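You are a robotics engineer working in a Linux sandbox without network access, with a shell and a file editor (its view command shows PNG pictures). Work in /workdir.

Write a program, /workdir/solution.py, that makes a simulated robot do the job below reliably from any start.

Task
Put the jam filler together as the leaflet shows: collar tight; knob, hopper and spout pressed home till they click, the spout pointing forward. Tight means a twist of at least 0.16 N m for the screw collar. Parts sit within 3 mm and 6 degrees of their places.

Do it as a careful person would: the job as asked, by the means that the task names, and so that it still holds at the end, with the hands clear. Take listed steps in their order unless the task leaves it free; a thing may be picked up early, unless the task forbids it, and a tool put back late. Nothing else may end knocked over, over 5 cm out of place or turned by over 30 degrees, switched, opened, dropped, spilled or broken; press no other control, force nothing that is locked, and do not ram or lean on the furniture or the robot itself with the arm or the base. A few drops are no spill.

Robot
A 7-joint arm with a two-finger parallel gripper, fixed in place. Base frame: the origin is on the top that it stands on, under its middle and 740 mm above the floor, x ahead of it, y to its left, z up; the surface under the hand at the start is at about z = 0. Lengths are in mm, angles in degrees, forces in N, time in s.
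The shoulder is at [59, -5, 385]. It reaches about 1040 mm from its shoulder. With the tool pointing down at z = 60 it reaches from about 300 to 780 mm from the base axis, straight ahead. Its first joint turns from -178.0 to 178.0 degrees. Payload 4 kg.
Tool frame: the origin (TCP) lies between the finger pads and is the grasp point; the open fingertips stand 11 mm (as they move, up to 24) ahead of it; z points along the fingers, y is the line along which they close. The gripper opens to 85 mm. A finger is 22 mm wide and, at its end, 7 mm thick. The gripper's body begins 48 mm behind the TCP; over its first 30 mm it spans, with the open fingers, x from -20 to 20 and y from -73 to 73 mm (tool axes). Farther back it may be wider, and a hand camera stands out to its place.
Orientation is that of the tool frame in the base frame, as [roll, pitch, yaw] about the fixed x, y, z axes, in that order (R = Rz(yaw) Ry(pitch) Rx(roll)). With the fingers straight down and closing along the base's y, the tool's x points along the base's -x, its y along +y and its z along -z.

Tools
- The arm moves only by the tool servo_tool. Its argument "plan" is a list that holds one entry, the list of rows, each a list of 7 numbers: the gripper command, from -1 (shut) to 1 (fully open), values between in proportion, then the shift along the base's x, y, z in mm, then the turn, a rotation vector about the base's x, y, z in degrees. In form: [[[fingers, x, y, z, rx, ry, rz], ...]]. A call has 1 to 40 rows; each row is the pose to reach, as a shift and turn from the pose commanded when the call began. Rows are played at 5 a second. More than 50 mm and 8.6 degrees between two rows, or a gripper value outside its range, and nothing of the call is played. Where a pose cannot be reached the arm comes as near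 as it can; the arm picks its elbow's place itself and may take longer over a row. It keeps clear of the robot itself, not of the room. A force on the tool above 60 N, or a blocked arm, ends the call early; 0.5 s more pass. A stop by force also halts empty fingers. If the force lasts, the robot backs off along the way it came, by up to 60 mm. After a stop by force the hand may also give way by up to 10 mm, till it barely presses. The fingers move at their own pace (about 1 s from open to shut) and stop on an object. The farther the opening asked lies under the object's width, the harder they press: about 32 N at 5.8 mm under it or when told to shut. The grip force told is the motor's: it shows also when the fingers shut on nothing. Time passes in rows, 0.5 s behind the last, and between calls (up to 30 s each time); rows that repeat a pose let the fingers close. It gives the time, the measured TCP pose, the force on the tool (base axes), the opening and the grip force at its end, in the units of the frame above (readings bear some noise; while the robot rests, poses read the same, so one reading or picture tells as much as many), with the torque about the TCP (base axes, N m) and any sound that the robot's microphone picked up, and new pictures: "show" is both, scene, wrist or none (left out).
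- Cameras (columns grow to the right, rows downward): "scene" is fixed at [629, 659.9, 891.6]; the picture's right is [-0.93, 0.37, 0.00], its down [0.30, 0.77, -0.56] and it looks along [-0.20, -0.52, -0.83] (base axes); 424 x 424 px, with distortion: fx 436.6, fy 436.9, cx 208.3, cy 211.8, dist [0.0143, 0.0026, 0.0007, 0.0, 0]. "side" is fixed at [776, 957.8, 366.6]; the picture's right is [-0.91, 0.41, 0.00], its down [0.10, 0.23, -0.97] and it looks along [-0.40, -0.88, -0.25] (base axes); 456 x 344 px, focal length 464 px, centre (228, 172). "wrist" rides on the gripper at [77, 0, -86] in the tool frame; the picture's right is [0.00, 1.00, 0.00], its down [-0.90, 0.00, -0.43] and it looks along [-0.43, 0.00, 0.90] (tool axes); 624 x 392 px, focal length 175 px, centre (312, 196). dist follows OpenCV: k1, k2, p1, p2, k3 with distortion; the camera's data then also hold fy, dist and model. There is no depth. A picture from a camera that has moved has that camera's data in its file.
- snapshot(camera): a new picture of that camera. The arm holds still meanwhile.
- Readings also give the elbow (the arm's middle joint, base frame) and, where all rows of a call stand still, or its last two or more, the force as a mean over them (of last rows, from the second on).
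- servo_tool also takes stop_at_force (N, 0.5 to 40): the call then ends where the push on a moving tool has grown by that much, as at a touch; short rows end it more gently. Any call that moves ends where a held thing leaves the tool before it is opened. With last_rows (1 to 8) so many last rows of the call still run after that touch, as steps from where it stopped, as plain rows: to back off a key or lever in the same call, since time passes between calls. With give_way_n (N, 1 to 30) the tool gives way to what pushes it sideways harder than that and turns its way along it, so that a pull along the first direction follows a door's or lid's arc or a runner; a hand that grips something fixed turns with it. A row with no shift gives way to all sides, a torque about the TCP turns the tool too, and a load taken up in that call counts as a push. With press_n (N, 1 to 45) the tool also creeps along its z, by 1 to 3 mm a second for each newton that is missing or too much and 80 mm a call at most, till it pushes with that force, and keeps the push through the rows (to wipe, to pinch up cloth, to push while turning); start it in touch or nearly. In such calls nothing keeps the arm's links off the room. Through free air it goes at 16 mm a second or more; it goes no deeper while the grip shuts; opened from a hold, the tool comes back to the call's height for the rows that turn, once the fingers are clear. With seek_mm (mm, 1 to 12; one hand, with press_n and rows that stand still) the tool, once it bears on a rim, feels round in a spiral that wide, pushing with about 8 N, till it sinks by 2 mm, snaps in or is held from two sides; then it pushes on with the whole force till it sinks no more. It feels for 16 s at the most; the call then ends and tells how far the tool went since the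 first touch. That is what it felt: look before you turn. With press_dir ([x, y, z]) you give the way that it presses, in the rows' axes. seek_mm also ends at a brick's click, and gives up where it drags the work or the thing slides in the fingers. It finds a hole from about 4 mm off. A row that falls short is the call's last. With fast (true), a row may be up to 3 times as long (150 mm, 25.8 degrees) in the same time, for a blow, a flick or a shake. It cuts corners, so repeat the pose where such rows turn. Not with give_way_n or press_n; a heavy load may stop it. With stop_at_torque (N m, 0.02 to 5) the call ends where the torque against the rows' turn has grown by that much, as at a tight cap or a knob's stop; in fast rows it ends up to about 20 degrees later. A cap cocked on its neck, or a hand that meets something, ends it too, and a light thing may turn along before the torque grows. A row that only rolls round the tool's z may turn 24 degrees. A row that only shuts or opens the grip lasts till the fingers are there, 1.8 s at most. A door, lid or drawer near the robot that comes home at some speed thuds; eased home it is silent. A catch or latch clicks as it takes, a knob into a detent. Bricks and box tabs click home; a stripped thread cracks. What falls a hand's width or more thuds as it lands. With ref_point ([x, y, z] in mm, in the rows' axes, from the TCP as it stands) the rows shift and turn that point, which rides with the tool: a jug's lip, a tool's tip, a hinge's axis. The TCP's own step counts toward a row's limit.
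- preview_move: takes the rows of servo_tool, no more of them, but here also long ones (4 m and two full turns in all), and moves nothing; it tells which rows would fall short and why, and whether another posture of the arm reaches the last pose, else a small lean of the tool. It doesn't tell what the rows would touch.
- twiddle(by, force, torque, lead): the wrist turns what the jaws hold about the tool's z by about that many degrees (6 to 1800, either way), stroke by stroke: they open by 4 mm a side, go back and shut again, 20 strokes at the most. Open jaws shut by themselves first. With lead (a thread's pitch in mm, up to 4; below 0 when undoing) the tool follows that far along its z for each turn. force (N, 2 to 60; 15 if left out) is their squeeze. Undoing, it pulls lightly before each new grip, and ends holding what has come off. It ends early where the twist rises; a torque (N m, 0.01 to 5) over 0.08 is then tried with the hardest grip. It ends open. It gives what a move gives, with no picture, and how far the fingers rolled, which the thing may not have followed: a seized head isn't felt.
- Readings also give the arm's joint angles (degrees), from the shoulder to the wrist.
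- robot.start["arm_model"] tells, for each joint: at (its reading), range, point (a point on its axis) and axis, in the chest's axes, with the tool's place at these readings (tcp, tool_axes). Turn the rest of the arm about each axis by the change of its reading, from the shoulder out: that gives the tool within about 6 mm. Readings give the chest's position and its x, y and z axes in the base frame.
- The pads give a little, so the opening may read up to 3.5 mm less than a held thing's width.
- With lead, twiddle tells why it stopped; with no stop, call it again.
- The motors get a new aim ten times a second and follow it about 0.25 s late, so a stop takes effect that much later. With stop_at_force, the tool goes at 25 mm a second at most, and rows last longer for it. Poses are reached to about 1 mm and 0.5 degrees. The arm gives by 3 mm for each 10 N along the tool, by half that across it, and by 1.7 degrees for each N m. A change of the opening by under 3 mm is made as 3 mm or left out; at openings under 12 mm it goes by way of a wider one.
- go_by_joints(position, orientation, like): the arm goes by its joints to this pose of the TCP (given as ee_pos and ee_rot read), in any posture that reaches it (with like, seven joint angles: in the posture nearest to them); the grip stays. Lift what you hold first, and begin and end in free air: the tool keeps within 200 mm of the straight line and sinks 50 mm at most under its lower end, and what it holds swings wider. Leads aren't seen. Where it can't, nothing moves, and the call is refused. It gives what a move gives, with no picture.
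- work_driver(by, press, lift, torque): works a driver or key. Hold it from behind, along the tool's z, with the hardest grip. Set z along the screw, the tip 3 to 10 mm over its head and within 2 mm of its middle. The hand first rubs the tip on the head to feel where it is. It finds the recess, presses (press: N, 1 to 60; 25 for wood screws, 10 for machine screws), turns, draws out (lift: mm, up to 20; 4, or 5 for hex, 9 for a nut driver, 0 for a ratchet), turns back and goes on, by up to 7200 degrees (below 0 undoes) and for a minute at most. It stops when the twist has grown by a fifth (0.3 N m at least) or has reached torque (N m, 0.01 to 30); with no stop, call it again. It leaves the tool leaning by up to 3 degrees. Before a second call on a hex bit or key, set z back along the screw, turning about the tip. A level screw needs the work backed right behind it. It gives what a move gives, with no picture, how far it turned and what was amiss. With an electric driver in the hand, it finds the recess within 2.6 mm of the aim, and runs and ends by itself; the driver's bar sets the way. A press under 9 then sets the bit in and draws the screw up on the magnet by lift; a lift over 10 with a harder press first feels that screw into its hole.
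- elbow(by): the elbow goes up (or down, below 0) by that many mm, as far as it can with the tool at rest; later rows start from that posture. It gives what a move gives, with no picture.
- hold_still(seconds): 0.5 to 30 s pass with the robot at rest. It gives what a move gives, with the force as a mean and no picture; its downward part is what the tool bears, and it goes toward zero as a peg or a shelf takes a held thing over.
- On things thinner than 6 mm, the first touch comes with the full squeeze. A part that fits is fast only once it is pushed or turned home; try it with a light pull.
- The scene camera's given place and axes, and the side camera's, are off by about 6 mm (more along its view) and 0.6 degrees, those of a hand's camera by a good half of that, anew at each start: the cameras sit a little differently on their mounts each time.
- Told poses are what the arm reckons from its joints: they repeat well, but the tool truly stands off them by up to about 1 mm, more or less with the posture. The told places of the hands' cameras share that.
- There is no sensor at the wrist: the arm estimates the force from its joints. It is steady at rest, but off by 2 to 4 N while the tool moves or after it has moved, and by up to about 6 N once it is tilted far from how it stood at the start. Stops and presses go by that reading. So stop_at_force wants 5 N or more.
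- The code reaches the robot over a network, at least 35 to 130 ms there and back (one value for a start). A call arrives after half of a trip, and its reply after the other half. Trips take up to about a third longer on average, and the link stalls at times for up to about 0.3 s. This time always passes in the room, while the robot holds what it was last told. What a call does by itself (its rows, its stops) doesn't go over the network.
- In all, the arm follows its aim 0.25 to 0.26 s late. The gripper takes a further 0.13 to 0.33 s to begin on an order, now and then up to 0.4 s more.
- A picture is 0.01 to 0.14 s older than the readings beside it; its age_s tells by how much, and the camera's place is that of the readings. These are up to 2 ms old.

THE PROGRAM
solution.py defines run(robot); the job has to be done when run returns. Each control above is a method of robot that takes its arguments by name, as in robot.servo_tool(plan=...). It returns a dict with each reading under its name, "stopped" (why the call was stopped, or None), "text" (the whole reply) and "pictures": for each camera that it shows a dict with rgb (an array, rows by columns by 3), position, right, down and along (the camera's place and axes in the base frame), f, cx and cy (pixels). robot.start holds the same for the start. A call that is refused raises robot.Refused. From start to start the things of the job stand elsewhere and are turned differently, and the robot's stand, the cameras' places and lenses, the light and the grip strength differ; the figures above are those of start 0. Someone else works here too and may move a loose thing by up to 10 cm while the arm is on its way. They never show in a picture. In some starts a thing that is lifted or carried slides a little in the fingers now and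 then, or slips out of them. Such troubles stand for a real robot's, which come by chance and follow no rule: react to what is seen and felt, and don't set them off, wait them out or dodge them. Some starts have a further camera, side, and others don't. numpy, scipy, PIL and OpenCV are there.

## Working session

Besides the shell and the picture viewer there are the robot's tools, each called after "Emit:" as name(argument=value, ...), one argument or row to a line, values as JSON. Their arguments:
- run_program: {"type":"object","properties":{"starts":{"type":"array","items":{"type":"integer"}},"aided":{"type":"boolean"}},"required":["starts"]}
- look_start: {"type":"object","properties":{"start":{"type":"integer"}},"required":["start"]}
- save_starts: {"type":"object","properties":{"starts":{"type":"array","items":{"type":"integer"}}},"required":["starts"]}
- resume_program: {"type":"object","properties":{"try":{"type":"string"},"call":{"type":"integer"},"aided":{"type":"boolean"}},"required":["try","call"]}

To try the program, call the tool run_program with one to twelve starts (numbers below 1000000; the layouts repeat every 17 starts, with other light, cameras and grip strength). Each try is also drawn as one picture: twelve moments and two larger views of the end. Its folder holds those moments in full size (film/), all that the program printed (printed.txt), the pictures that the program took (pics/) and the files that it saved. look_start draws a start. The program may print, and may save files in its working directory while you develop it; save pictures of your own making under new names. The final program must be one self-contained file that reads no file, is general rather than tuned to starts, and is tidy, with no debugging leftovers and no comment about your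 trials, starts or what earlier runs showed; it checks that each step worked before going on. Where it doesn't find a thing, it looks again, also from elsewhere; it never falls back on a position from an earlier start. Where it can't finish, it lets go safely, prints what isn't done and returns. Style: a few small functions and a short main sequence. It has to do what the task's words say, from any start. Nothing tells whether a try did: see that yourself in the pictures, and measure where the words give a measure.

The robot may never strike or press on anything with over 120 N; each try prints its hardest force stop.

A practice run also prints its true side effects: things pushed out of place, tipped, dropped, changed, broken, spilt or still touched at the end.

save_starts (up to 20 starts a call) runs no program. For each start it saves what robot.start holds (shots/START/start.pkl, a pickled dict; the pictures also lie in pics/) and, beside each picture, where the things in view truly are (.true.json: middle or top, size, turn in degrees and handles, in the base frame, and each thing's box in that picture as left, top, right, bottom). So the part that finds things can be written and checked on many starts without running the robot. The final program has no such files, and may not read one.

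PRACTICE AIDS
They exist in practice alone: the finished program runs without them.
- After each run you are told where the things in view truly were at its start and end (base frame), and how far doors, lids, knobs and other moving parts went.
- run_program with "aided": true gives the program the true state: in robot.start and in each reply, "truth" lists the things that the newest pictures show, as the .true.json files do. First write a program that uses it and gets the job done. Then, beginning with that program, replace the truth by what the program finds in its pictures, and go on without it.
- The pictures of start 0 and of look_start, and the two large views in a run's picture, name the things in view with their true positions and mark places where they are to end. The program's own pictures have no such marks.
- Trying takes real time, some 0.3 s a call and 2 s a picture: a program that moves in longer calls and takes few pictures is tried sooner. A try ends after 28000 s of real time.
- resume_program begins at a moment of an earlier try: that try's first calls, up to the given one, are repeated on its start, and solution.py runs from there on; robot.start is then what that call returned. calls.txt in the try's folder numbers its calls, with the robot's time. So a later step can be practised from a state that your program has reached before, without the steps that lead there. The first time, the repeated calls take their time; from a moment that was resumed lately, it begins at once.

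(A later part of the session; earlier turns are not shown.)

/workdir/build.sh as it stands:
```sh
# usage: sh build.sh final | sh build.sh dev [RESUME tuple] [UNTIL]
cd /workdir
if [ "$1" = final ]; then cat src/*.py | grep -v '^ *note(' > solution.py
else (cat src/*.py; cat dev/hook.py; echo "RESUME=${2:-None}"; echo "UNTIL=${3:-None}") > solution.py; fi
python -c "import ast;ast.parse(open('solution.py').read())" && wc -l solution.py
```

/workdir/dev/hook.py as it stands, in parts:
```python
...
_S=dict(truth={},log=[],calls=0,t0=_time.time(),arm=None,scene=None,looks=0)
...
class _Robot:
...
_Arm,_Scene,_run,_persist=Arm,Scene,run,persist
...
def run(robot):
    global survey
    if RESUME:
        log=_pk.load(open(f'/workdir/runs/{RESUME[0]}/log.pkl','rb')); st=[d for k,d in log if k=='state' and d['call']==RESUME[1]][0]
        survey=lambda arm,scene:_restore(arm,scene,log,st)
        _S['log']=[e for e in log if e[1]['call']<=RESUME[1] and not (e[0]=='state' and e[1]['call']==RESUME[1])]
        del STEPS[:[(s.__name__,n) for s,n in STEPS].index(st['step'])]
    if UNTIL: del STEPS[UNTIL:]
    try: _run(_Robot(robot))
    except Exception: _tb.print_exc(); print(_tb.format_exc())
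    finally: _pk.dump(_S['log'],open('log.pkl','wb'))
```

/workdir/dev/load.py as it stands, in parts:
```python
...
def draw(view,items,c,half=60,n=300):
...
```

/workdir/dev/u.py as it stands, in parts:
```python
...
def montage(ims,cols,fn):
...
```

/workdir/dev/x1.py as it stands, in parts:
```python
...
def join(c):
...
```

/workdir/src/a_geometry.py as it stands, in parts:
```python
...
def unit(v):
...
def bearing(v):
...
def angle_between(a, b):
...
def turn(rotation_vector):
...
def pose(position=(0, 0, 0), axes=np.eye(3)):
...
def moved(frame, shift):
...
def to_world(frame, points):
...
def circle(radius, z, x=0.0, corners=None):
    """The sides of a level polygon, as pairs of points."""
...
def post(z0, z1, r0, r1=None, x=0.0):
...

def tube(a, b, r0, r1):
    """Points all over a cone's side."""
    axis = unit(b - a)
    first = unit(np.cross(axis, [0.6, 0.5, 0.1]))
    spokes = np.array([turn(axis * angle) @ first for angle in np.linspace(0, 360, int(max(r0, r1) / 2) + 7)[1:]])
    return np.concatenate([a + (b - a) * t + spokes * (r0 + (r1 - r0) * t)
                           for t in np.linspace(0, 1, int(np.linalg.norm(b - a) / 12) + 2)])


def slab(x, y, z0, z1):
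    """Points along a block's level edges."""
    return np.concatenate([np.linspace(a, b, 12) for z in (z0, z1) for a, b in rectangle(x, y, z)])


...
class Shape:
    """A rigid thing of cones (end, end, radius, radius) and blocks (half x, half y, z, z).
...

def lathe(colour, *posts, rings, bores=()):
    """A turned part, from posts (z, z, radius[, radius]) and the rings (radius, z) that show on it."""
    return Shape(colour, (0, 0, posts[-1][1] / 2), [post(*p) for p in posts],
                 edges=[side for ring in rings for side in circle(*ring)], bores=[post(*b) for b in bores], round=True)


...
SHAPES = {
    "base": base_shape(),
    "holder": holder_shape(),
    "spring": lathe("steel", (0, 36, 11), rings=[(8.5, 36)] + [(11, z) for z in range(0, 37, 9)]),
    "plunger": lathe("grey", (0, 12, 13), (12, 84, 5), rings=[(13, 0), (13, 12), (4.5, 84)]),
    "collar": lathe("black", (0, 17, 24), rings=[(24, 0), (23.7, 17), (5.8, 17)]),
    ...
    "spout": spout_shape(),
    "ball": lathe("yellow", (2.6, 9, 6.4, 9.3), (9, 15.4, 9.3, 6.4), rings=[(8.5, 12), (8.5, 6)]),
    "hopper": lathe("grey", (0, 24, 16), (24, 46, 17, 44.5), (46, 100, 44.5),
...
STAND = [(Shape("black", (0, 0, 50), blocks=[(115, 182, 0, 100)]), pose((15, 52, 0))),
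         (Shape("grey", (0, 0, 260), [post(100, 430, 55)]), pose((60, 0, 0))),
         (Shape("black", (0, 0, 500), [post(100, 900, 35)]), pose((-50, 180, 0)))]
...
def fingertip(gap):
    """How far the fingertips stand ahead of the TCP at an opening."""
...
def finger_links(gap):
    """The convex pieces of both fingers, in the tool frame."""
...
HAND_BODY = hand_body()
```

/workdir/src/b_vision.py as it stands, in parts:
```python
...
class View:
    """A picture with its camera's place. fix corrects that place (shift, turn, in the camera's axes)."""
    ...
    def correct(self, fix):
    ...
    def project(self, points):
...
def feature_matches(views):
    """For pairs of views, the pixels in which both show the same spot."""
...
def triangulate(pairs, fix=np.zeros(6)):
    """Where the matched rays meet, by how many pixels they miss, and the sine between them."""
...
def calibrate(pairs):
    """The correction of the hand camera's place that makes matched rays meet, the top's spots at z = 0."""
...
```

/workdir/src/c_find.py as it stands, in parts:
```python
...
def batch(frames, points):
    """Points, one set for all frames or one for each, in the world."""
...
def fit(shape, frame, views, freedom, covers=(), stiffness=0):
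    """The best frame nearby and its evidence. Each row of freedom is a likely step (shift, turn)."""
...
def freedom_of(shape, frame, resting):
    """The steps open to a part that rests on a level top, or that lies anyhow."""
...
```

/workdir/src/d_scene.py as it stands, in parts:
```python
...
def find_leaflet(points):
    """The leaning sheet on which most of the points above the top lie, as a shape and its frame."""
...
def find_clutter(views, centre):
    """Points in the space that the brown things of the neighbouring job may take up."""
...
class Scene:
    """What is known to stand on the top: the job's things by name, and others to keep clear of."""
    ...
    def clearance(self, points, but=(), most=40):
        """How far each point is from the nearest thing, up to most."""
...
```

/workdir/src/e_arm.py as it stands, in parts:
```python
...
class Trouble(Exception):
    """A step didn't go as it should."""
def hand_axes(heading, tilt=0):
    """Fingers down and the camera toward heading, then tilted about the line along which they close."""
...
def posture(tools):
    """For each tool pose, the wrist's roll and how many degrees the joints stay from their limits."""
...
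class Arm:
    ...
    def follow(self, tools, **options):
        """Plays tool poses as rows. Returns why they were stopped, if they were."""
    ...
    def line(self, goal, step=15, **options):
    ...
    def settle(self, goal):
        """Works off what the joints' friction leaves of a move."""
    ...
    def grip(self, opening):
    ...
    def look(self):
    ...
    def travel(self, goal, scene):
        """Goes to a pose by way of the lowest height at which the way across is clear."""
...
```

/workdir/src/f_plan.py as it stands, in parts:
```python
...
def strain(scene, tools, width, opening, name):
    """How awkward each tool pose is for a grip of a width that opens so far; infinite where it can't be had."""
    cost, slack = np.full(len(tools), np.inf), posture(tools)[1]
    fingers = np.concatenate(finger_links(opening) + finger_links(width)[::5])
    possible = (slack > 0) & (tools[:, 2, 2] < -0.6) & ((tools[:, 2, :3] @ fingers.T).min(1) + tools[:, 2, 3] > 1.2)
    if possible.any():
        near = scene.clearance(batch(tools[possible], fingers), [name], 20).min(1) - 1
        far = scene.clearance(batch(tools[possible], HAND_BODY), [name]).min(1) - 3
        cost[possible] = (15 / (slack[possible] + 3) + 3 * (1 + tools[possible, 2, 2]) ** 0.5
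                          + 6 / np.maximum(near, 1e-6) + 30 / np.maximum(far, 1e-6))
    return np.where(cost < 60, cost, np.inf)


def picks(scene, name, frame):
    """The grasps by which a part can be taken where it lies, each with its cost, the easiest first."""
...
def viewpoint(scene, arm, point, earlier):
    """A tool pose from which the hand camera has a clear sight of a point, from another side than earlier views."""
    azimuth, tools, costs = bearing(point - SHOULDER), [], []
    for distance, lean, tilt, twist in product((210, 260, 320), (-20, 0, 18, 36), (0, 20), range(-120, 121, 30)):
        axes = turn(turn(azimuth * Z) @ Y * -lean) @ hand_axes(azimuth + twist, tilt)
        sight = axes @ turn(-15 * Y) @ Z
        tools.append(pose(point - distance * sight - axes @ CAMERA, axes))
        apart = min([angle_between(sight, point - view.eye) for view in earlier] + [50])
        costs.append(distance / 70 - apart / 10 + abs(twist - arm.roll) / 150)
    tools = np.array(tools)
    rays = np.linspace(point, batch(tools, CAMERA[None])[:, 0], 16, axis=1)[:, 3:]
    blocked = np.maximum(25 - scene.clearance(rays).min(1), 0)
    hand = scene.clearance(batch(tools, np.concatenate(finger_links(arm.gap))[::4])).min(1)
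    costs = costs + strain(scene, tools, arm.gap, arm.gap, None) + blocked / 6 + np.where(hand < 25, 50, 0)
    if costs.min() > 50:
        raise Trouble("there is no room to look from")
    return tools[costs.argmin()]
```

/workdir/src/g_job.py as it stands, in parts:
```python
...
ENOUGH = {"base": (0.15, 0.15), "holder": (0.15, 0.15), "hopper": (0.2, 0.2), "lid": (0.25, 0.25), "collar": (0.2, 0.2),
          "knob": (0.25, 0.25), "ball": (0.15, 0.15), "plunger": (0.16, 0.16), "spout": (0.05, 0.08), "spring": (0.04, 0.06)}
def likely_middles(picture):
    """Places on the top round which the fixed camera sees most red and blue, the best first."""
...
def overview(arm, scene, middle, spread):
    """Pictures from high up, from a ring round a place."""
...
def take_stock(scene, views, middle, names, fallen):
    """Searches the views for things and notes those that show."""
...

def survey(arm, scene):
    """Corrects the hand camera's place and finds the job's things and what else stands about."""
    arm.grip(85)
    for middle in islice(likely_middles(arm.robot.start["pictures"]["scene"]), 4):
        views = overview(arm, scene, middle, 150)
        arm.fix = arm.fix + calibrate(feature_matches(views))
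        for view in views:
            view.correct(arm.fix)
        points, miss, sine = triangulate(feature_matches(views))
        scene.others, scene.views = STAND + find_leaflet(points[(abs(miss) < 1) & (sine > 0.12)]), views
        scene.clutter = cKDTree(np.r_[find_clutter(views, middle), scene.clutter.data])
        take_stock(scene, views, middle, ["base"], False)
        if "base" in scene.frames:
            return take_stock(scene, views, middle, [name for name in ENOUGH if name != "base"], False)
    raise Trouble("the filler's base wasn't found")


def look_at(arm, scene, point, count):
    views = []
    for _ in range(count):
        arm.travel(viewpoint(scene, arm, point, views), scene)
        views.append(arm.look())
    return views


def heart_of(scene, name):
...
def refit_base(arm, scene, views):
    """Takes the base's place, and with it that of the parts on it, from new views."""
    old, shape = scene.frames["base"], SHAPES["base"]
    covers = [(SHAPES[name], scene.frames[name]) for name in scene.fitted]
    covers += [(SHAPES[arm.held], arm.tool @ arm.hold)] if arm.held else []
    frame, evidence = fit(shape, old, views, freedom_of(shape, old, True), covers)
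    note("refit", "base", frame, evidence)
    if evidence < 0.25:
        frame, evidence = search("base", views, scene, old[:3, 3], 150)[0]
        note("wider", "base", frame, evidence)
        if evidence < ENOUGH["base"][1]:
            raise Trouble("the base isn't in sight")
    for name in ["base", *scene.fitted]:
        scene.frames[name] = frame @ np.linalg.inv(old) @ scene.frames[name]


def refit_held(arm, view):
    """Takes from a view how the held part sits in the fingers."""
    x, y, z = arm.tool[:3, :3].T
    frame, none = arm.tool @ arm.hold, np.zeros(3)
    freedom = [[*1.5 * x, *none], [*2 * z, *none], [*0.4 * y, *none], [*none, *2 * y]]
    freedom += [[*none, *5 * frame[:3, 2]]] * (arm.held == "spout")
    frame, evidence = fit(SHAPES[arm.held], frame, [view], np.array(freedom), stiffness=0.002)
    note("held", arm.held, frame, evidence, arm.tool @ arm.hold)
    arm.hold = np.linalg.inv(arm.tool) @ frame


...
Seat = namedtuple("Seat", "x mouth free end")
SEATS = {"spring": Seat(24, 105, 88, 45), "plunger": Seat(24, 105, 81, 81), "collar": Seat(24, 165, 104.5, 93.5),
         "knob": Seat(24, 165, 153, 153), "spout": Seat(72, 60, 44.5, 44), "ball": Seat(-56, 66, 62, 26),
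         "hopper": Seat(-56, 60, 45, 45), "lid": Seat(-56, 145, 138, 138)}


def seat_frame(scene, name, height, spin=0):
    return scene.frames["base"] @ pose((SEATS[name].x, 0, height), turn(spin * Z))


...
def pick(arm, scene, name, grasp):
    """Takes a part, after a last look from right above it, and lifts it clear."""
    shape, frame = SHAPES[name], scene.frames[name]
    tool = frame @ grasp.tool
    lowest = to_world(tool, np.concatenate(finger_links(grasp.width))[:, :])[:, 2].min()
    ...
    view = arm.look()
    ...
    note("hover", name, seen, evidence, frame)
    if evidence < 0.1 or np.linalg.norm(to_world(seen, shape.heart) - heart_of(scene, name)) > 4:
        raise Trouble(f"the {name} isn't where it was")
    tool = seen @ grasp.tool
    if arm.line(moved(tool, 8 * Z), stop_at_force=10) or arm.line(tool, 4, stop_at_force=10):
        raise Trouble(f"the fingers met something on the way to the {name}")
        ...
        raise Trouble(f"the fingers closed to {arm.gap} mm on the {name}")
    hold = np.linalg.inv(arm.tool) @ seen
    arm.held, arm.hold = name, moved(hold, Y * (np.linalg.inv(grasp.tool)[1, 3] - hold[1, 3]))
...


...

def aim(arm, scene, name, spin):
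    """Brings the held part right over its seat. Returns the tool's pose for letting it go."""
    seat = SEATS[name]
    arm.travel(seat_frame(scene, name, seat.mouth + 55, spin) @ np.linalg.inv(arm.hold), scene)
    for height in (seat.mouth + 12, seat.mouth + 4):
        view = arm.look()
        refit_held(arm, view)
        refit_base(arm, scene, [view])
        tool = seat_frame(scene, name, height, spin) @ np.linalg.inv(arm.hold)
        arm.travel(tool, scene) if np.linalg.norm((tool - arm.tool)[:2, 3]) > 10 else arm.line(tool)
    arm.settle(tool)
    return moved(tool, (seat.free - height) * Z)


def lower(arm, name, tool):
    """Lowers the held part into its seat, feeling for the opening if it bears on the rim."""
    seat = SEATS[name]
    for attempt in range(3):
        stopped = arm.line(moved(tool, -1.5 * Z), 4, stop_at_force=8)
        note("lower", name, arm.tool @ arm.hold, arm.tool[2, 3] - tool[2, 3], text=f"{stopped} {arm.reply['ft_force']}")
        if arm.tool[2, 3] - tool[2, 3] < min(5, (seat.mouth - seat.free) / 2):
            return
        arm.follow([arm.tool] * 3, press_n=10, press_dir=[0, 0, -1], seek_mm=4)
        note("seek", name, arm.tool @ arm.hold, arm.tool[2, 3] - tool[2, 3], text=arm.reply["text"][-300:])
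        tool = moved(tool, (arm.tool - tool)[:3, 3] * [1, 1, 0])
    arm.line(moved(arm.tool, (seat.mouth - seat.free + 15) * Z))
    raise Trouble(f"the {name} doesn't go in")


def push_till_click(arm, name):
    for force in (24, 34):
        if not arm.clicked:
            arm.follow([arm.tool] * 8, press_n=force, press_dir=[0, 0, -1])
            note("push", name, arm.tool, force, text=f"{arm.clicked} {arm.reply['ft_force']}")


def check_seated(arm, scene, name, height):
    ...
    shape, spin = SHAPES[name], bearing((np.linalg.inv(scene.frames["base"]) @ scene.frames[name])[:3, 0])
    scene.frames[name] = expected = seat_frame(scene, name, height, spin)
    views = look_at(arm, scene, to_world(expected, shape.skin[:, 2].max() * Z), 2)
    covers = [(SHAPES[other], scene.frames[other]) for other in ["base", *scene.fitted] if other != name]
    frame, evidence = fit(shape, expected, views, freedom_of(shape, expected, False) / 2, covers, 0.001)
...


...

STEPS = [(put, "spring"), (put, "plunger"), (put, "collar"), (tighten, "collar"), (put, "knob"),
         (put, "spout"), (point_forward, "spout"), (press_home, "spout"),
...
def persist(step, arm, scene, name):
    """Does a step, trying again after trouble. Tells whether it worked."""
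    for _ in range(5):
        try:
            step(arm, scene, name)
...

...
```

```bash
cd /workdir && cat >> dev/load.py <<'E'
_NOTES=[]
def note(*a,**k): pass
def runlog(r): return pickle.load(open(glob.glob(f'/workdir/runs/{r}*/log.pkl')[0],'rb'))
def looks(L): return [d for k,d in L if k=='look']
def notes(L,*kinds): return [d for k,d in L if k=='note' and (not kinds or d['kind'] in kinds)]
def viewof(d,fix): return View(d['picture'],d['tool'],d['gap'],fix)
def mid(n,F):
    sk=SHAPES[n].skin; return to_world(F,(sk.min(0)+sk.max(0))/2)
np.set_printoptions(precision=2,suppress=True,linewidth=170)
E
cat > dev/t5.py <<'E'
exec(open('/workdir/dev/load.py').read())
L=runlog('015'); fix=notes(L)[0]['fix']; print('survey fix',fix)
D=looks(L)[:30]; V=[viewof(d,np.zeros(6)) for d in D]
P=feature_matches(V); f2=calibrate(P); print('all',len(V),f2)
def ba(P):
    def misses(x,good,top):
        points,miss,sine=triangulate(P,x[:6]); return np.r_[miss[good],((points[:,2]-x[6])*sine)[top]*.3]
    x=np.r_[f2,0]; points,miss,sine=triangulate(P,x[:6]); good=abs(miss)<1
    r=least_squares(misses,x,loss='cauchy',f_scale=.4,args=(good,good&(abs(points[:,2])<3))); return r.x
f3=ba(P); print('free table',f3)
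B=notes(L)[0]['frame']; t=np.array(notes(L)[0]['truth']['base']['centre'])
for f in (fix,f2,f3[:6]):
    print(f)
    for i in (0,3,6,7,8,13,14,15,16):
        v=viewof(D[i],f); F,e=fit(SHAPES['base'],B,[v],np.diag([2,2,2,1,1,1.])[[0,1,2,5]]); print('  ',i,mid('base',F)-t+[0,0,.5],round(e,2),round(bearing(v.tool[:3,0])),round(v.eye[2]))
E
python dev/t5.py
```

```text
survey fix [-1.82 -1.61  3.37 -0.21  0.22 -0.1 ]
all 30 [-2.26 -1.16  4.65 -0.12  0.28 -0.2 ]
free table [-2.26 -1.37  4.91 -0.13  0.28 -0.19 -0.4 ]
[-1.82 -1.61  3.37 -0.21  0.22 -0.1 ]
   0 [1.01 0.28 0.08] 0.4 131 392
   3 [0.71 0.73 0.36] 0.47 21 392
   6 [0.86 0.42 2.  ] 0.5 -89 391
   7 [ 2.02 -0.02 -1.07] 0.4 -63 266
   8 [ 2.23 -2.61 -2.5 ] 0.33 59 188
   13 [1.94 0.72 1.09] 0.49 2 266
   14 [1.82 0.6  1.54] 0.48 2 234
   15 [1.6  0.74 1.97] 0.54 2 328
   16 [0.79 0.19 1.07] 0.53 -87 328
[-2.26 -1.16  4.65 -0.12  0.28 -0.2 ]
   0 [ 1.42  0.08 -1.13] 0.4 131 391
   3 [ 0.54  0.75 -0.82] 0.47 21 391
   6 [1.17 0.86 1.07] 0.5 -89 390
   7 [ 2.41  0.79 -2.31] 0.4 -63 265
   8 [ 1.84 -3.39 -3.65] 0.34 59 187
   13 [1.1  1.02 0.33] 0.49 2 265
   14 [0.97 0.85 0.7 ] 0.48 2 234
   15 [1.03 1.01 0.87] 0.54 2 327
   16 [0.97 0.72 0.01] 0.53 -87 327
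[-2.26 -1.37  4.91 -0.13  0.28 -0.19]
   0 [ 1.34  0.14 -1.33] 0.4 131 391
   3 [ 0.56  0.75 -1.1 ] 0.47 21 391
   6 [1.14 0.82 0.75] 0.5 -89 390
   7 [ 2.37  0.75 -2.51] 0.4 -63 265
   8 [ 1.69 -3.3  -3.85] 0.34 59 187
   13 [1.06 1.   0.03] 0.49 2 265
   14 [0.97 0.84 0.38] 0.48 2 233
   15 [1.08 1.   0.56] 0.54 2 326
   16 [ 0.97  0.68 -0.26] 0.53 -87 327
```

```bash
cd /workdir && cat > dev/t6.py <<'E'
exec(open('/workdir/dev/load.py').read())
L=runlog('015'); D=looks(L); f=np.array([-2.3,-1.6,5.0,-0.16,0.27,-0.18])
ims=[]
for d,box in ((D[1],(225,205,399,285)),(D[9],(225,205,399,285))):
    v=viewof(d,f); k=7; im=(255*(v.rgb/255)**.6).astype(np.uint8)[box[1]:box[3],box[0]:box[2]]
    im=cv2.resize(im,None,fx=k,fy=k,interpolation=cv2.INTER_CUBIC); g=d['gap']; z=fingertip(g); print(g)
    for s in(-1,1):
        for x in(-11,11):
            for y in(g/2,g/2+7):
                for zz in np.arange(z,z-38,-37.5/5):
                    q=(v.project(to_world(v.tool,[x,s*y,zz]))-box[:2]+.5)*k; cv2.circle(im,(int(q[0]),int(q[1])),2,(0,255,0) if y==g/2 else (255,0,0),-1)
    ims.append(im)
montage(ims,1,'/workdir/v/a.png')
E
python dev/t6.py
```

```text
85.1
36.8
```

View /workdir/v/a.png

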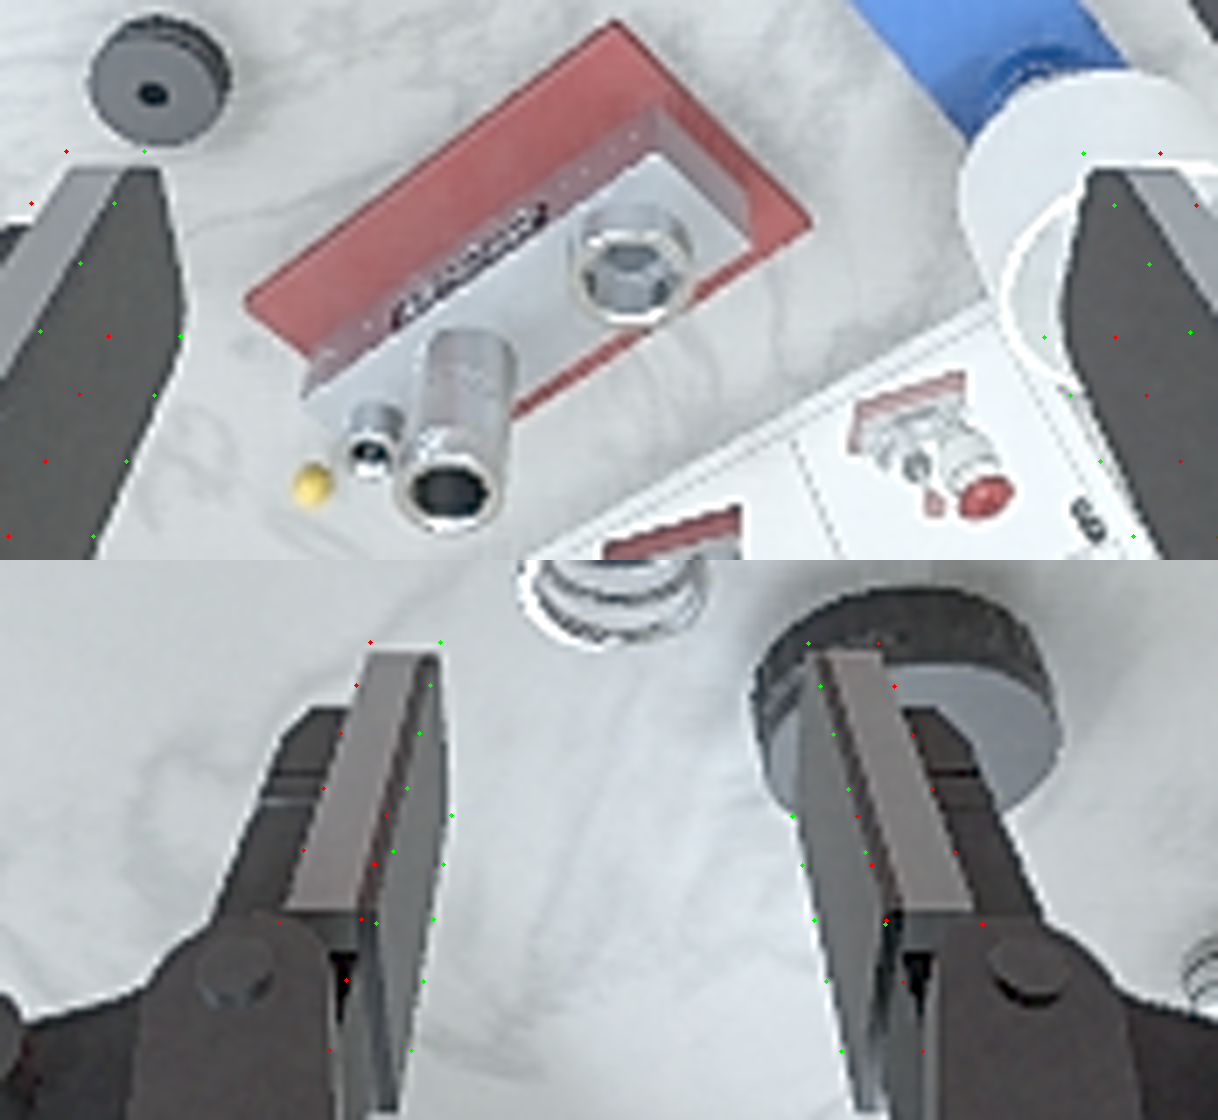

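```bash
cd /workdir && cat > dev/t6.py <<'E'
exec(open('/workdir/dev/load.py').read())
L=runlog('015'); D=looks(L); f=np.array([-2.3,-1.4,4.9,-0.14,0.28,-0.19])
ims=[]
for i in (7,8,9,12,13,14,15,16):
    d=D[i]; v=viewof(d,f); c=np.array(d['truth']['spring']['centre'])+[1,.8,0]
    ims.append(draw(v,[(lathe('steel',(0,36,11),rings=[(11,36),(11,0)]),pose(c-18*Z))],c+(18*Z if i>14 else 0),30,300))
montage(ims,4,'/workdir/v/a.png')
E
python dev/t6.py
```

```text
(no output)
```

View /workdir/v/a.png

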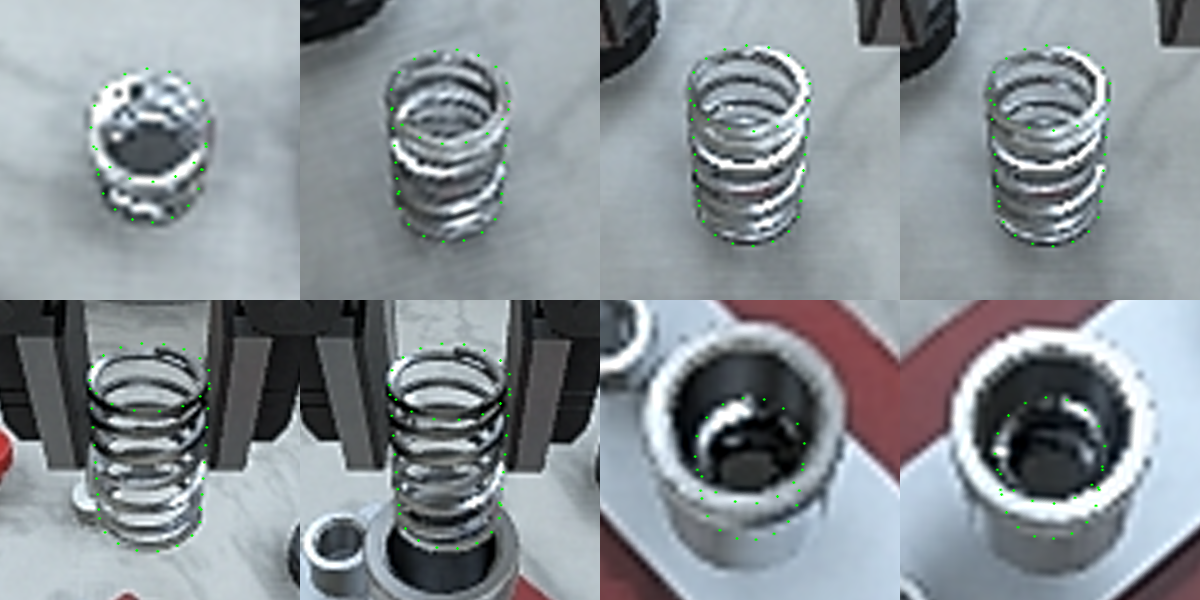

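```bash
cd /workdir && cat > dev/ed.py <<'E'
def sub(f,*pairs):
    p=f'/workdir/src/{f}'; import glob; p=glob.glob(p+'*')[0]; s=open(p).read()
    for a,b in zip(pairs[::2],pairs[1::2]):
        if isinstance(a,tuple):
            i=s.index(a[0]); j=s.index(a[1],i) if a[1] else len(s); s=s[:i]+b+s[j:]
        else:
            assert s.count(a)==1,(s.count(a),a); s=s.replace(a,b)
    open(p,'w').write(s)
E
python - <<'E'
exec(open('/workdir/dev/ed.py').read())
sub('a_','''lathe("steel", (0, 36, 11), rings=[(8.5, 36)] + [(11, z) for z in range(0, 37, 9)])''','''lathe("steel", (0, 36, 11.3), rings=[(11, 0.5), (11, 35.5)])''',
'''lathe("yellow", (2.6, 9, 6.4, 9.3), (9, 15.4, 9.3, 6.4), rings=[(8.5, 12), (8.5, 6)])''','''Ball("yellow", (0, 0, 9), [post(0, 9, 5, 9), post(9, 18, 9, 5)], round=True)''',
'def lathe(','''class Ball(Shape):
    def outline(self, eye):
        spokes = ring(unit(eye - self.heart), 24)
        return self.heart + self.heart[2] * spokes, np.cross(unit(eye - self.heart), spokes)


def lathe(''',
('def tube(','def slab'),'''def ring(axis, count):
    """Directions all round an axis."""
    return turn(np.outer(np.arange(count) * 360 / count, axis)) @ unit(np.cross(axis, [0.6, 0.5, 0.1]))


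def tube(a, b, r0, r1):
    """Points all over a cone's side."""
    spokes = ring(unit(b - a), int(max(r0, r1) / 2) + 6)
    return np.concatenate([a + (b - a) * t + spokes * (r0 + (r1 - r0) * t)
                           for t in np.linspace(0, 1, int(np.linalg.norm(b - a) / 12) + 2)])


''',
'for ring in rings for side in circle(*ring)','for size in rings for side in circle(*size)')
sub('f_','3 * (1 + tools[possible, 2, 2]) ** 0.5','4 * np.hypot(*tools[possible, :2, 2].T)',
'''        sight = axes @ turn(-15 * Y) @ Z
''','''        sight = axes @ turn(-aside * Y) @ Z
''',
'''for distance, lean, tilt, twist in product((210, 260, 320), (-20, 0, 18, 36), (0, 20), range(-120, 121, 30)):''',
'''for distance, lean, (tilt, aside), twist in product((200, 250, 320), (-20, 0, 18, 36), ((0, 0), (0, 22), (18, 22)), range(-120, 121, 30)):''',
'''        apart = min([angle_between(sight, point - view.eye) for view in earlier] + [50])
        costs.append(distance / 70 - apart / 10 + abs(twist - arm.roll) / 150)
''','''        apart = min([angle_between(sight, point - view.eye) for view in earlier] + [40 if earlier else -angle_between(sight, -Z)])
        costs.append(distance / 50 - apart / 6 + abs(twist - arm.roll) / 100)
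''',
'from another side than earlier views."""','from above or, after earlier views, aslant."""')
sub('g_',('def survey(','def look_at'),'''def recalibrate(arm, views):
    """Corrects the hand camera's place by the views. Returns the spots that show in two of them."""
    pairs = feature_matches(views)
    arm.fix = arm.fix + calibrate(pairs)
    for view in views:
        view.correct(arm.fix)
    points, miss, sine = triangulate(pairs)
    return points[(abs(miss) < 1) & (sine > 0.12)]


def survey(arm, scene):
    """Finds the job's things and what else stands about."""
    arm.grip(85)
    for middle in islice(likely_middles(arm.robot.start["pictures"]["scene"]), 4):
        views = overview(arm, scene, middle, 150)
        scene.others = STAND + find_leaflet(recalibrate(arm, views))
        scene.views, scene.clutter = views, cKDTree(np.r_[find_clutter(views, middle), scene.clutter.data])
        take_stock(scene, views, middle, ["base"], False)
        if "base" in scene.frames:
            take_stock(scene, views, middle, [name for name in ENOUGH if name != "base"], False)
            close = look_at(arm, scene, to_world(scene.frames["base"], [0, -70, 20]), 4)
            scene.others = STAND + find_leaflet(recalibrate(arm, views + close))
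            return refit_base(arm, scene, close)
    raise Trouble("the filler's base wasn't found")


''',
'frame, evidence = fit(shape, old, views, freedom_of(shape, old, True), covers)','frame, evidence = fit(shape, old, views, np.r_[freedom_of(shape, old, True), [[0, 0, 1, 0, 0, 0]]], covers)',
'''    frame, evidence = fit(SHAPES[arm.held], frame, [view], np.array(freedom), stiffness=0.002)''','''    frame, evidence = fit(SHAPES[arm.held], frame, [view], np.array(freedom), stiffness=0.03 if arm.held == "spring" else 0.002)''',
'Seat(24, 165, 104.5, 93.5)','Seat(24, 152, 104.5, 93.5)',
'''    if evidence < 0.1 or np.linalg.norm(to_world(seen, shape.heart) - heart_of(scene, name)) > 4:
        raise Trouble(f"the {name} isn't where it was")
    tool = seen @ grasp.tool
''','''    if evidence < 0.1 or np.linalg.norm(to_world(seen, shape.heart) - heart_of(scene, name)) > 5:
        raise Trouble(f"the {name} isn't where it was")
''',
'hold = np.linalg.inv(arm.tool) @ seen','hold = np.linalg.inv(arm.tool) @ frame',
('def aim(','def push_till_click'),'''def aim(arm, scene, name, spin):
    """Brings the held part right over its seat. Returns the tool's pose for letting it go."""
    seat = SEATS[name]
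    arm.travel(seat_frame(scene, name, seat.mouth + 55, spin) @ np.linalg.inv(arm.hold), scene)
    for height in (seat.mouth + 14, seat.mouth + 3):
        view = arm.look()
        refit_held(arm, view)
        refit_base(arm, scene, [view])
        tool = seat_frame(scene, name, height, spin) @ np.linalg.inv(arm.hold)
        if name in ON_ROD:
            tool = moved(tool, (to_world(scene.frames["plunger"], 84 * Z) - to_world(tool @ arm.hold, 0 * Z)) * [1, 1, 0])
        arm.travel(tool, scene) if np.linalg.norm((tool - arm.tool)[:2, 3]) > 10 else arm.line(tool)
    return moved(tool, (seat.free - height) * Z)


def lower(arm, name, tool):
    """Lowers the held part into its seat. If it bears on the rim, tries beside it or feels for the opening."""
    seat, (x, y) = SEATS[name], unit(tool[:3, :2].T * [1, 1, 0])
    depth = seat.mouth - seat.free
    for a, b in ((0, 0), (1, 0), (-1, 0), (0, 1), (0, -1), (2, 0), (-2, 0)) if name in ON_ROD else ((0, 0), (2, 0)):
        goal = moved(tool, 1.2 * (a * x + b * y))
        arm.settle(moved(goal, (depth + 3) * Z))
        stopped = arm.line(moved(goal, -1.5 * Z), 4, stop_at_force=7)
        note("lower", name, arm.tool @ arm.hold, arm.tool[2, 3] - tool[2, 3], text=f"{bool(stopped)} {a, b} {(arm.tool - goal)[:2, 3].round(1)}")
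        if arm.tool[2, 3] - tool[2, 3] > min(7, depth / 2) and name not in ON_ROD:
            arm.follow([arm.tool] * 3, press_n=10, press_dir=[0, 0, -1], seek_mm=4)
            note("seek", name, arm.tool @ arm.hold, arm.tool[2, 3] - tool[2, 3], text=f"{(arm.tool - goal)[:2, 3].round(1)}")
        if arm.tool[2, 3] - tool[2, 3] <= min(7, depth / 2):
            return
        arm.line(moved(arm.tool, (tool[2, 3] + depth + 4 - arm.tool[2, 3]) * Z))
    raise Trouble(f"the {name} doesn't go in")


''',
'''def seat_frame(''','''ON_ROD = ("collar", "knob")


def seat_frame(''',
'''    scene.frames[name] = expected = seat_frame(scene, name, height, spin)
    views = look_at(arm, scene, to_world(expected, shape.skin[:, 2].max() * Z), 2)
''','''    scene.frames[name] = seat_frame(scene, name, height, spin)
    views = look_at(arm, scene, to_world(scene.frames[name], shape.skin[:, 2].max() * Z), 2)
    refit_base(arm, scene, views)
    expected = seat_frame(scene, name, height, spin)
''')
sub('g_','Seat(-56, 145, 138, 138)}\n\n\nON_ROD','Seat(-56, 145, 138, 138)}\nON_ROD','for _ in range(5):\n        try','for _ in range(TRIES):\n        try','STEPS = [','TRIES = 5\nSTEPS = [')
s=open('/workdir/dev/hook.py').read()
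s=s.replace("    global survey\n","    global survey,TRIES\n    TRIES=min(TRIES,DEV_TRIES)\n")
open('/workdir/dev/hook.py','w').write(s)
s=open('/workdir/build.sh').read()
s=s.replace('echo "UNTIL=${3:-None}"','echo "UNTIL=${3:-None}"; echo "DEV_TRIES=${4:-2}"')
open('/workdir/build.sh','w').write(s)
E
sed -i 's/^    except Exception: _tb.print_exc(); print(_tb.format_exc())/    except Exception: print(_tb.format_exc())/' dev/hook.py
python - <<'E'
s=open('/workdir/dev/hook.py').read()
s=s.replace("    try: _run(_Robot(robot))\n","    import sys,io\n    out=sys.stdout; sys.stdout=f=open('trace.txt','w')\n    try: _run(_Robot(robot))\n")
s=s.replace("    finally: _pk.dump(_S['log'],open('log.pkl','wb'))\n","    finally:\n        _pk.dump(_S['log'],open('log.pkl','wb')); f.close(); sys.stdout=out\n        print(''.join(l[:150].rstrip()+'\\n' for l in open('trace.txt') if not l.strip()[:1].isdigit() and not l.startswith('---'))[-700:])\n")
open('/workdir/dev/hook.py','w').write(s)
E
sh build.sh dev
```

```text
1259 solution.py
```

Emit:
run_program(
  starts=[2,10],
  aided=true,
)

```text
start 2: the program ran to its end; ended at 403 s after 188 calls; force stops 0; side effects: none; picture: runs/016_start2/film.png
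truly, at the start (base frame, mm): jam filler base middle [512.0, 37.0, 53.0], turned -133.0 degrees; spring middle [399.0, 178.0, 18.0], turned -157.0 degrees; plunger middle [340.0, -16.0, 42.0], turned -50.0 degrees; valve ball middle [430.0, -96.0, 9.0], turned 115.0 degrees; hopper lid middle [470.0, 218.0, 17.0], turned 45.0 degrees; screw collar middle [373.0, 107.0, 9.0], turned 21.0 degrees; red plunger knob middle [318.0, -84.0, 14.0], turned 166.0 degrees; spout middle [509.0, 317.0, 7.0], turned -57.0 degrees; jam hopper middle [696.0, 136.0, 60.0], turned 45.0 degrees; parts holder middle [643.0, 188.0, 13.0], turned -135.0 degrees; leaflet middle [626.0, -175.0, 133.0], turned -135.0 degrees
truly, at the end (base frame, mm): jam filler base middle [512.0, 37.0, 53.0], turned -133.0 degrees; spring middle [494.0, 21.0, 63.0], turned -172.0 degrees; plunger middle [495.0, 19.0, 123.0], turned -32.0 degrees; valve ball middle [430.0, -96.0, 9.0], turned 115.0 degrees; hopper lid middle [470.0, 218.0, 17.0], turned 45.0 degrees; screw collar middle [495.0, 19.0, 102.0], turned 27.0 degrees; red plunger knob middle [495.0, 19.0, 167.0], turned 168.0 degrees; spout middle [509.0, 317.0, 7.0], turned -57.0 degrees; jam hopper middle [696.0, 136.0, 60.0], turned 45.0 degrees; parts holder middle [643.0, 188.0, 13.0], turned -135.0 degrees
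put spout: the spout can't be grasped where it lies
put spout: the spout can't be grasped where it lies
Not done: put spout, point_forward spout, press_home spout, put ball, put hopper, press_home hopper, put lid

start 10: the program ran to its end; ended at 402 s after 175 calls; force stops 0; side effects: none; picture: runs/016_start10/film.png
truly, at the start (base frame, mm): jam filler base middle [647.0, 237.0, 53.0], turned -135.0 degrees; spring middle [497.0, 287.0, 18.0], turned 88.0 degrees; plunger middle [532.0, 103.0, 42.0], turned 53.0 degrees; valve ball middle [746.0, 461.0, 9.0], turned 165.0 degrees; hopper lid middle [561.0, 415.0, 17.0], turned -149.0 degrees; screw collar middle [700.0, 141.0, 9.0], turned -150.0 degrees; red plunger knob middle [476.0, 204.0, 14.0], turned -42.0 degrees; spout middle [440.0, 362.0, 7.0], turned 151.0 degrees; jam hopper middle [810.0, 329.0, 60.0], turned 45.0 degrees; window gable middle [426.0, -137.0, 62.0], turned -135.0 degrees; door gable middle [397.0, -107.0, 62.0], turned -135.0 degrees; gingerbread chimney middle [424.0, 28.0, 20.0], turned -135.0 degrees; gingerbread wall middle [367.0, -77.0, 40.0], turned -135.0 degrees; gingerbread wall middle [337.0, -47.0, 40.0], turned -135.0 degrees; leaflet middle [791.0, 36.0, 133.0], turned -135.0 degrees; biscuit rack middle [382.0, -92.0, 10.0], turned -135.0 degrees
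truly, at the end (base frame, mm): jam filler base middle [647.0, 237.0, 53.0], turned -135.0 degrees; spring middle [629.0, 219.0, 63.0], turned -52.0 degrees; plunger middle [629.0, 220.0, 123.0], turned 24.0 degrees; valve ball middle [746.0, 461.0, 9.0], turned 165.0 degrees; hopper lid middle [561.0, 415.0, 17.0], turned -149.0 degrees; screw collar middle [629.0, 219.0, 102.0], turned -131.0 degrees; red plunger knob middle [629.0, 220.0, 167.0], turned 4.0 degrees; spout middle [440.0, 362.0, 7.0], turned 151.0 degrees; jam hopper middle [810.0, 329.0, 60.0], turned 45.0 degrees; parts holder middle [757.0, 382.0, 13.0], turned -135.0 degrees; gingerbread roof middle [318.0, 84.0, 10.0], turned -135.0 degrees; gingerbread chimney middle [424.0, 28.0, 20.0], turned -135.0 degrees; gingerbread wall middle [337.0, -47.0, 40.0], turned -135.0 degrees; gingerbread roof middle [238.0, 5.0, 10.0], turned -135.0 degrees
put collar: the collar isn't where it was
put spout: the spout can't be grasped where it lies
put spout: the spout can't be grasped where it lies
Not done: put spout, point_forward spout, press_home spout, put ball, put hopper, press_home hopper, put lid
```

```bash
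cd /workdir; ls runs | tail -2; tail -n +11 runs/016_start2/trace.txt | cut -c1-130
```

```text
016_start10
016_start2
 23 118s refit base 0.42 err [ 1.   0.6 -0.1] tilt 0/0 yaw -0.1 
--- 23 put spring
 27 128s close spring 0.16 err [2.2 1.2 0. ] tilt 0/0 
 27 128s plan spring 7.00  tilt 15 width 22.7 rank 0.5
 30 134s hover spring 0.35 err [ 2.4 -0.2  0. ] tilt 0/0 d [ 0.2 -1.3  0. ] 
 39 151s held spring 0.34 err [ 2.7  0.2 -0.1] tilt 0/0 d [-0.6  0.1  0. ] 
 39 151s refit base 0.49 err [ 1.   0.7 -0.1] tilt 0/0 yaw -0.0 
 41 154s held spring 0.40 err [ 1.8  0.6 -0.2] tilt 1/1 d [-0.4  0.1 -0.2] 
 41 155s refit base 0.48 err [0.9 0.8 0.3] tilt 0/0 yaw 0.1 
 46 164s lower spring -1.29  False (0, 0) [-0.6  0.2]
 52 175s refit base 0.48 err [1.2 0.7 0.1] tilt 0/0 yaw -0.1 
 52 175s seated spring 0.38 err [2.5 3.1 1. ] tilt 3/0 d [0.5 4.  0.4] 
--- 52 put plunger
 56 186s close plunger 0.34 err [0.1 0.3 0. ] tilt 0/0 
 56 186s plan plunger 5.55  tilt 15 width 10 rank 0.0
 59 191s hover plunger 0.35 err [0.6 0.2 0. ] tilt 0/0 d [ 0.5 -0.1  0. ] 
 68 206s held plunger 0.32 err [-0.4  0.1 -0.7] tilt 1/0 d [-0.8  0.3 -0.7] 
 68 206s refit base 0.50 err [1.3 0.9 0.1] tilt 0/0 yaw 0.0 
 70 210s held plunger 0.32 err [-1.6 -0.3 -1.5] tilt 1/0 d [-1.1 -0.4 -1.3] 
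 70 210s refit base 0.49 err [ 1.3  0.8 -0.1] tilt 0/0 yaw 0.1 
 75 219s lower plunger -1.79  False (0, 0) [-0.5 -0.3]
 81 230s refit base 0.48 err [ 1.2  0.9 -0.2] tilt 0/0 yaw -0.1 
 81 230s seated plunger 0.31 err [ 0.   0.8 -0.3] tilt 2/0 d [-0.8 -0.6 -0.6] 
--- 81 put collar
 85 242s close collar 0.51 err [ 1.7  0.6 -0.5] tilt 0/0 
 85 242s plan collar 7.48  tilt 15 width 48.8 rank 0.5
 88 249s hover collar 0.56 err [ 1.5  0.4 -0.5] tilt 0/0 d [-0.2 -0.2  0. ] 
 97 263s held collar 0.50 err [-0.7 -0.2 -0.7] tilt 0/0 d [-1.7 -0.6 -0.9] 
 97 263s refit base 0.52 err [1.2 0.6 0.8] tilt 0/0 yaw -0.0 
 99 266s held collar 0.48 err [-0.5  0.  -2.1] tilt 0/0 d [ 0.3 -0.  -0.9] 
 99 267s refit base 0.50 err [1.7 0.7 0.4] tilt 0/0 yaw -0.1 
104 274s lower collar 45.71  True (0, 0) [ 0.6 -0.3]
109 282s lower collar 45.71  True (1, 0) [0.3 0. ]
114 292s lower collar -1.69  False (-1, 0) [-0.   0.6]
120 305s refit base 0.41 err [1.1 1.  0. ] tilt 0/0 yaw -0.0 
120 305s seated collar 0.42 err [1.8 0.9 0.4] tilt 4/0 d [ 0.1 -0.5 -5.1] 
--- 120 tighten collar
127 387s twiddle collar 122.60   47.2, 41.8, 109.2, -46.7, 42.8, -137.8] | elbow: [335.0, 146.9, 668.1] | chest position: [0.1, 0.
128 445s twiddle collar 120.80  , 685.8] | chest position: [0.1, 0.2, 384.8] | chest axes: [[1.0, 0.0, 0.0], [0.0, 1.0, 0.0], [0.0
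133 457s refit base 0.50 err [ 0.7  0.6 -0.3] tilt 0/0 yaw -0.0 
133 457s seated collar 0.52 err [ 1.1  0.7 -0.8] tilt 3/0 d [-0.3 -0.4 -1. ] 
--- 133 put knob
137 467s close knob 0.45 err [1.5 0.1 0. ] tilt 0/0 
137 467s plan knob 6.59  tilt 15 width 38 rank 0.0
140 473s hover knob 0.46 err [ 3.4 -0.6  0. ] tilt 0/0 d [ 1.9 -0.8  0. ] 
149 488s held knob 0.39 err [-0.9  0.5 -3.5] tilt 2/1 d [-1.8  1.  -3.2] 
149 488s refit base 0.51 err [1.3 0.9 0.4] tilt 0/0 yaw -0.0 
151 491s held knob 0.40 err [-1.7  0.8 -3.7] tilt 0/2 d [-0.6  0.3 -0.7] 
151 491s refit base 0.49 err [ 0.8  0.9 -0.5] tilt 0/0 yaw 0.0 
155 497s lower knob 8.15  True (0, 0) [0.5 0.6]
160 505s lower knob 8.15  True (1, 0) [ 0.1 -0.4]
165 512s lower knob -1.35  False (-1, 0) [-0.1 -0.3]
166      * ['heard: snap'] None [504.9, 17.1, 189.3] 37.6
166 516s push knob 24.00  True [-4.4, 0.9, 22.4]
172 528s refit base 0.49 err [1.3 0.7 0.3] tilt 0/0 yaw -0.1 
172 528s seated knob 0.43 err [ 1.2  0.9 -2.3] tilt 5/0 d [-0.6 -0.3 -3. ] 
--- 172 put spout
178 543s close spout 0.17 err [ 1.8 -0.3 -0. ] tilt 88/90 yaw 10.3 
put spout: the spout can't be grasped where it lies
186 563s close spout 0.15 err [ 2.2 -0.3  0.9] tilt 89/90 yaw 10.1 
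put spout: the spout can't be grasped where it lies
Not done: put spout, point_forward spout, press_home spout, put ball, put hopper, press_home hopper, put lid
```

```bash
cd /workdir && grep -n "collar" runs/016_start10/trace.txt | cut -c1-120 | head -16; cat > dev/t7.py <<'E'
exec(open('/workdir/dev/load.py').read())
def scene_at(L,call):
    st=[d for k,d in L if k=='state' and d['call']<=call][-1]; sc=Scene(); n=[d for d in notes(L) if d['call']<=call][-1]
    sc.frames,sc.fitted=dict(n['frames']),list(n['fitted']); sc.others=STAND+[(Shape('grey',(0,0,0),blocks=b),f) for b,f in st['others']]; sc.clutter=cKDTree(st['clutter'])
    sc.views=[viewof(d,st['fix']) for d in looks(L)[:7]]
    return sc
if __name__=='__main__':
    L=runlog('016_start2'); sc=scene_at(L,27)
    for c,g in picks(sc,'spring',sc.frames['spring'])[:6]: print(round(c,2),g.cost,g.tool[:3,2])
    sc=scene_at(L,178); P=picks(sc,'spout',sc.frames['spout']); print(len(P))
    for c,g in P[:12]: print(round(c,2),g.cost,g.width,g.tool[:3,2])
E
python dev/t7.py
```

```text
5: 15  56s survey collar 0.47 err [-0.8  2.3 -0.5] tilt 0/0 
34:--- 81 put collar
35: 85 251s close collar 0.48 err [-0.7  1.7 -0.5] tilt 0/0 
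36: 85 251s plan collar 6.38  tilt 0 width 48.8 rank 0.5
37: 88 257s hover collar 0.04 err [ -6.1 -52.3  -0.5] tilt 0/0 d [  8.5 -27.    0. ] 
38:put collar: the collar isn't where it was
39: 94 267s close collar 0.44 err [-0.5  1.5 -0.5] tilt 0/0 
40: 94 267s plan collar 7.82  tilt 0 width 48.8 rank 0.5
41: 97 273s hover collar 0.45 err [-0.3  1.7 -0.5] tilt 0/0 d [0.2 0.2 0. ] 
42:106 289s held collar 0.46 err [ 0.1 -0.1 -3.3] tilt 1/0 d [ 1.2 -1.1 -3.1] 
44:108 293s held collar 0.42 err [ 0.4 -0.3 -3.8] tilt 1/1 d [ 0.  -0.5 -0.7] 
46:113 305s lower collar -1.55  False (0, 0) [-0.2 -0.3]
48:119 317s seated collar 0.44 err [-0.3  1.7 -0.6] tilt 4/0 d [-0.2 -0.6 -5.1] 
49:--- 119 tighten collar
50:126 405s twiddle collar 119.40  61.5, 38.8, 69.7, -39.2, 61.4, -161.4] | elbow: [354.1, 226.9, 582.0] | chest positio
51:127 464s twiddle collar 117.50  598.8] | chest position: [-0.1, -0.0, 384.8] | chest axes: [[1.0, 0.0, 0.0], [0.0, 1.
2.71 0.0 [-0.22 -0.13 -0.97]
2.72 0.0 [-0.25 -0.07 -0.97]
2.73 0.0 [-0.18 -0.18 -0.97]
2.77 0.0 [-0.26  0.   -0.97]
2.79 0.0 [-0.13 -0.22 -0.97]
2.93 0.0 [-0.25  0.07 -0.97]
58
2.46 0.0 23 [-1.  0. -0.]
2.95 0.5 23 [-1.  0. -0.]
3.19 0.5 23 [-0.97  0.    0.26]
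3.36 0.5 20 [-0.87 -0.5  -0.  ]
3.45 1.0 23 [-1.  0. -0.]
3.69 1.0 23 [-0.97  0.    0.26]
3.86 1.0 20 [-0.87 -0.5  -0.  ]
4.02 2 58 [-0.97 -0.26  0.  ]
4.02 2 58 [-0.97 -0.26  0.  ]
4.02 2 58 [-0.97 -0.26  0.  ]
4.02 2 58 [-0.97 -0.26  0.  ]
4.03 2 58 [-0.97 -0.26  0.  ]
```

```bash
cd /workdir && cat > dev/t8.py <<'E'
__name__='x'
exec(open('/workdir/dev/t7.py').read())
L=runlog('016_start2'); sc=scene_at(L,27)
for c,g in picks(sc,'spring',sc.frames['spring']):
    if g.tool[2,2]<-.99: print(round(c,2),g.cost,g.tool[:3,2],posture((sc.frames['spring']@g.tool)[None])); break
t=pose([399,178,47],hand_axes(27))[None]; print(posture(t),strain(sc,t,22.7,36.7,'spring'), sc.clearance(batch(t,HAND_BODY),['spring']).min(), sc.clearance(batch(t,np.concatenate(finger_links(36))),['spring']).min())
sc=scene_at(L,178); P=picks(sc,'spout',sc.frames['spout'])
goals=np.array([seat_frame(sc,'spout',44.5,s) for s in range(-45,196,15)])
for c,g in P:
    if g.tool[2,2]<-.4:
        T=goals@g.tool; print(round(c,2),g.cost,g.width,g.tool[:3,2],g.tool[:3,0],posture(T)[1].round(),sc.clearance(batch(T,np.concatenate(finger_links(g.width+8))),['spout']).min(1).round(1))
E
python dev/t8.py
```

```text
(array([-0.7]), array([-2.62])) [inf] 40.0 27.392662930965827
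```

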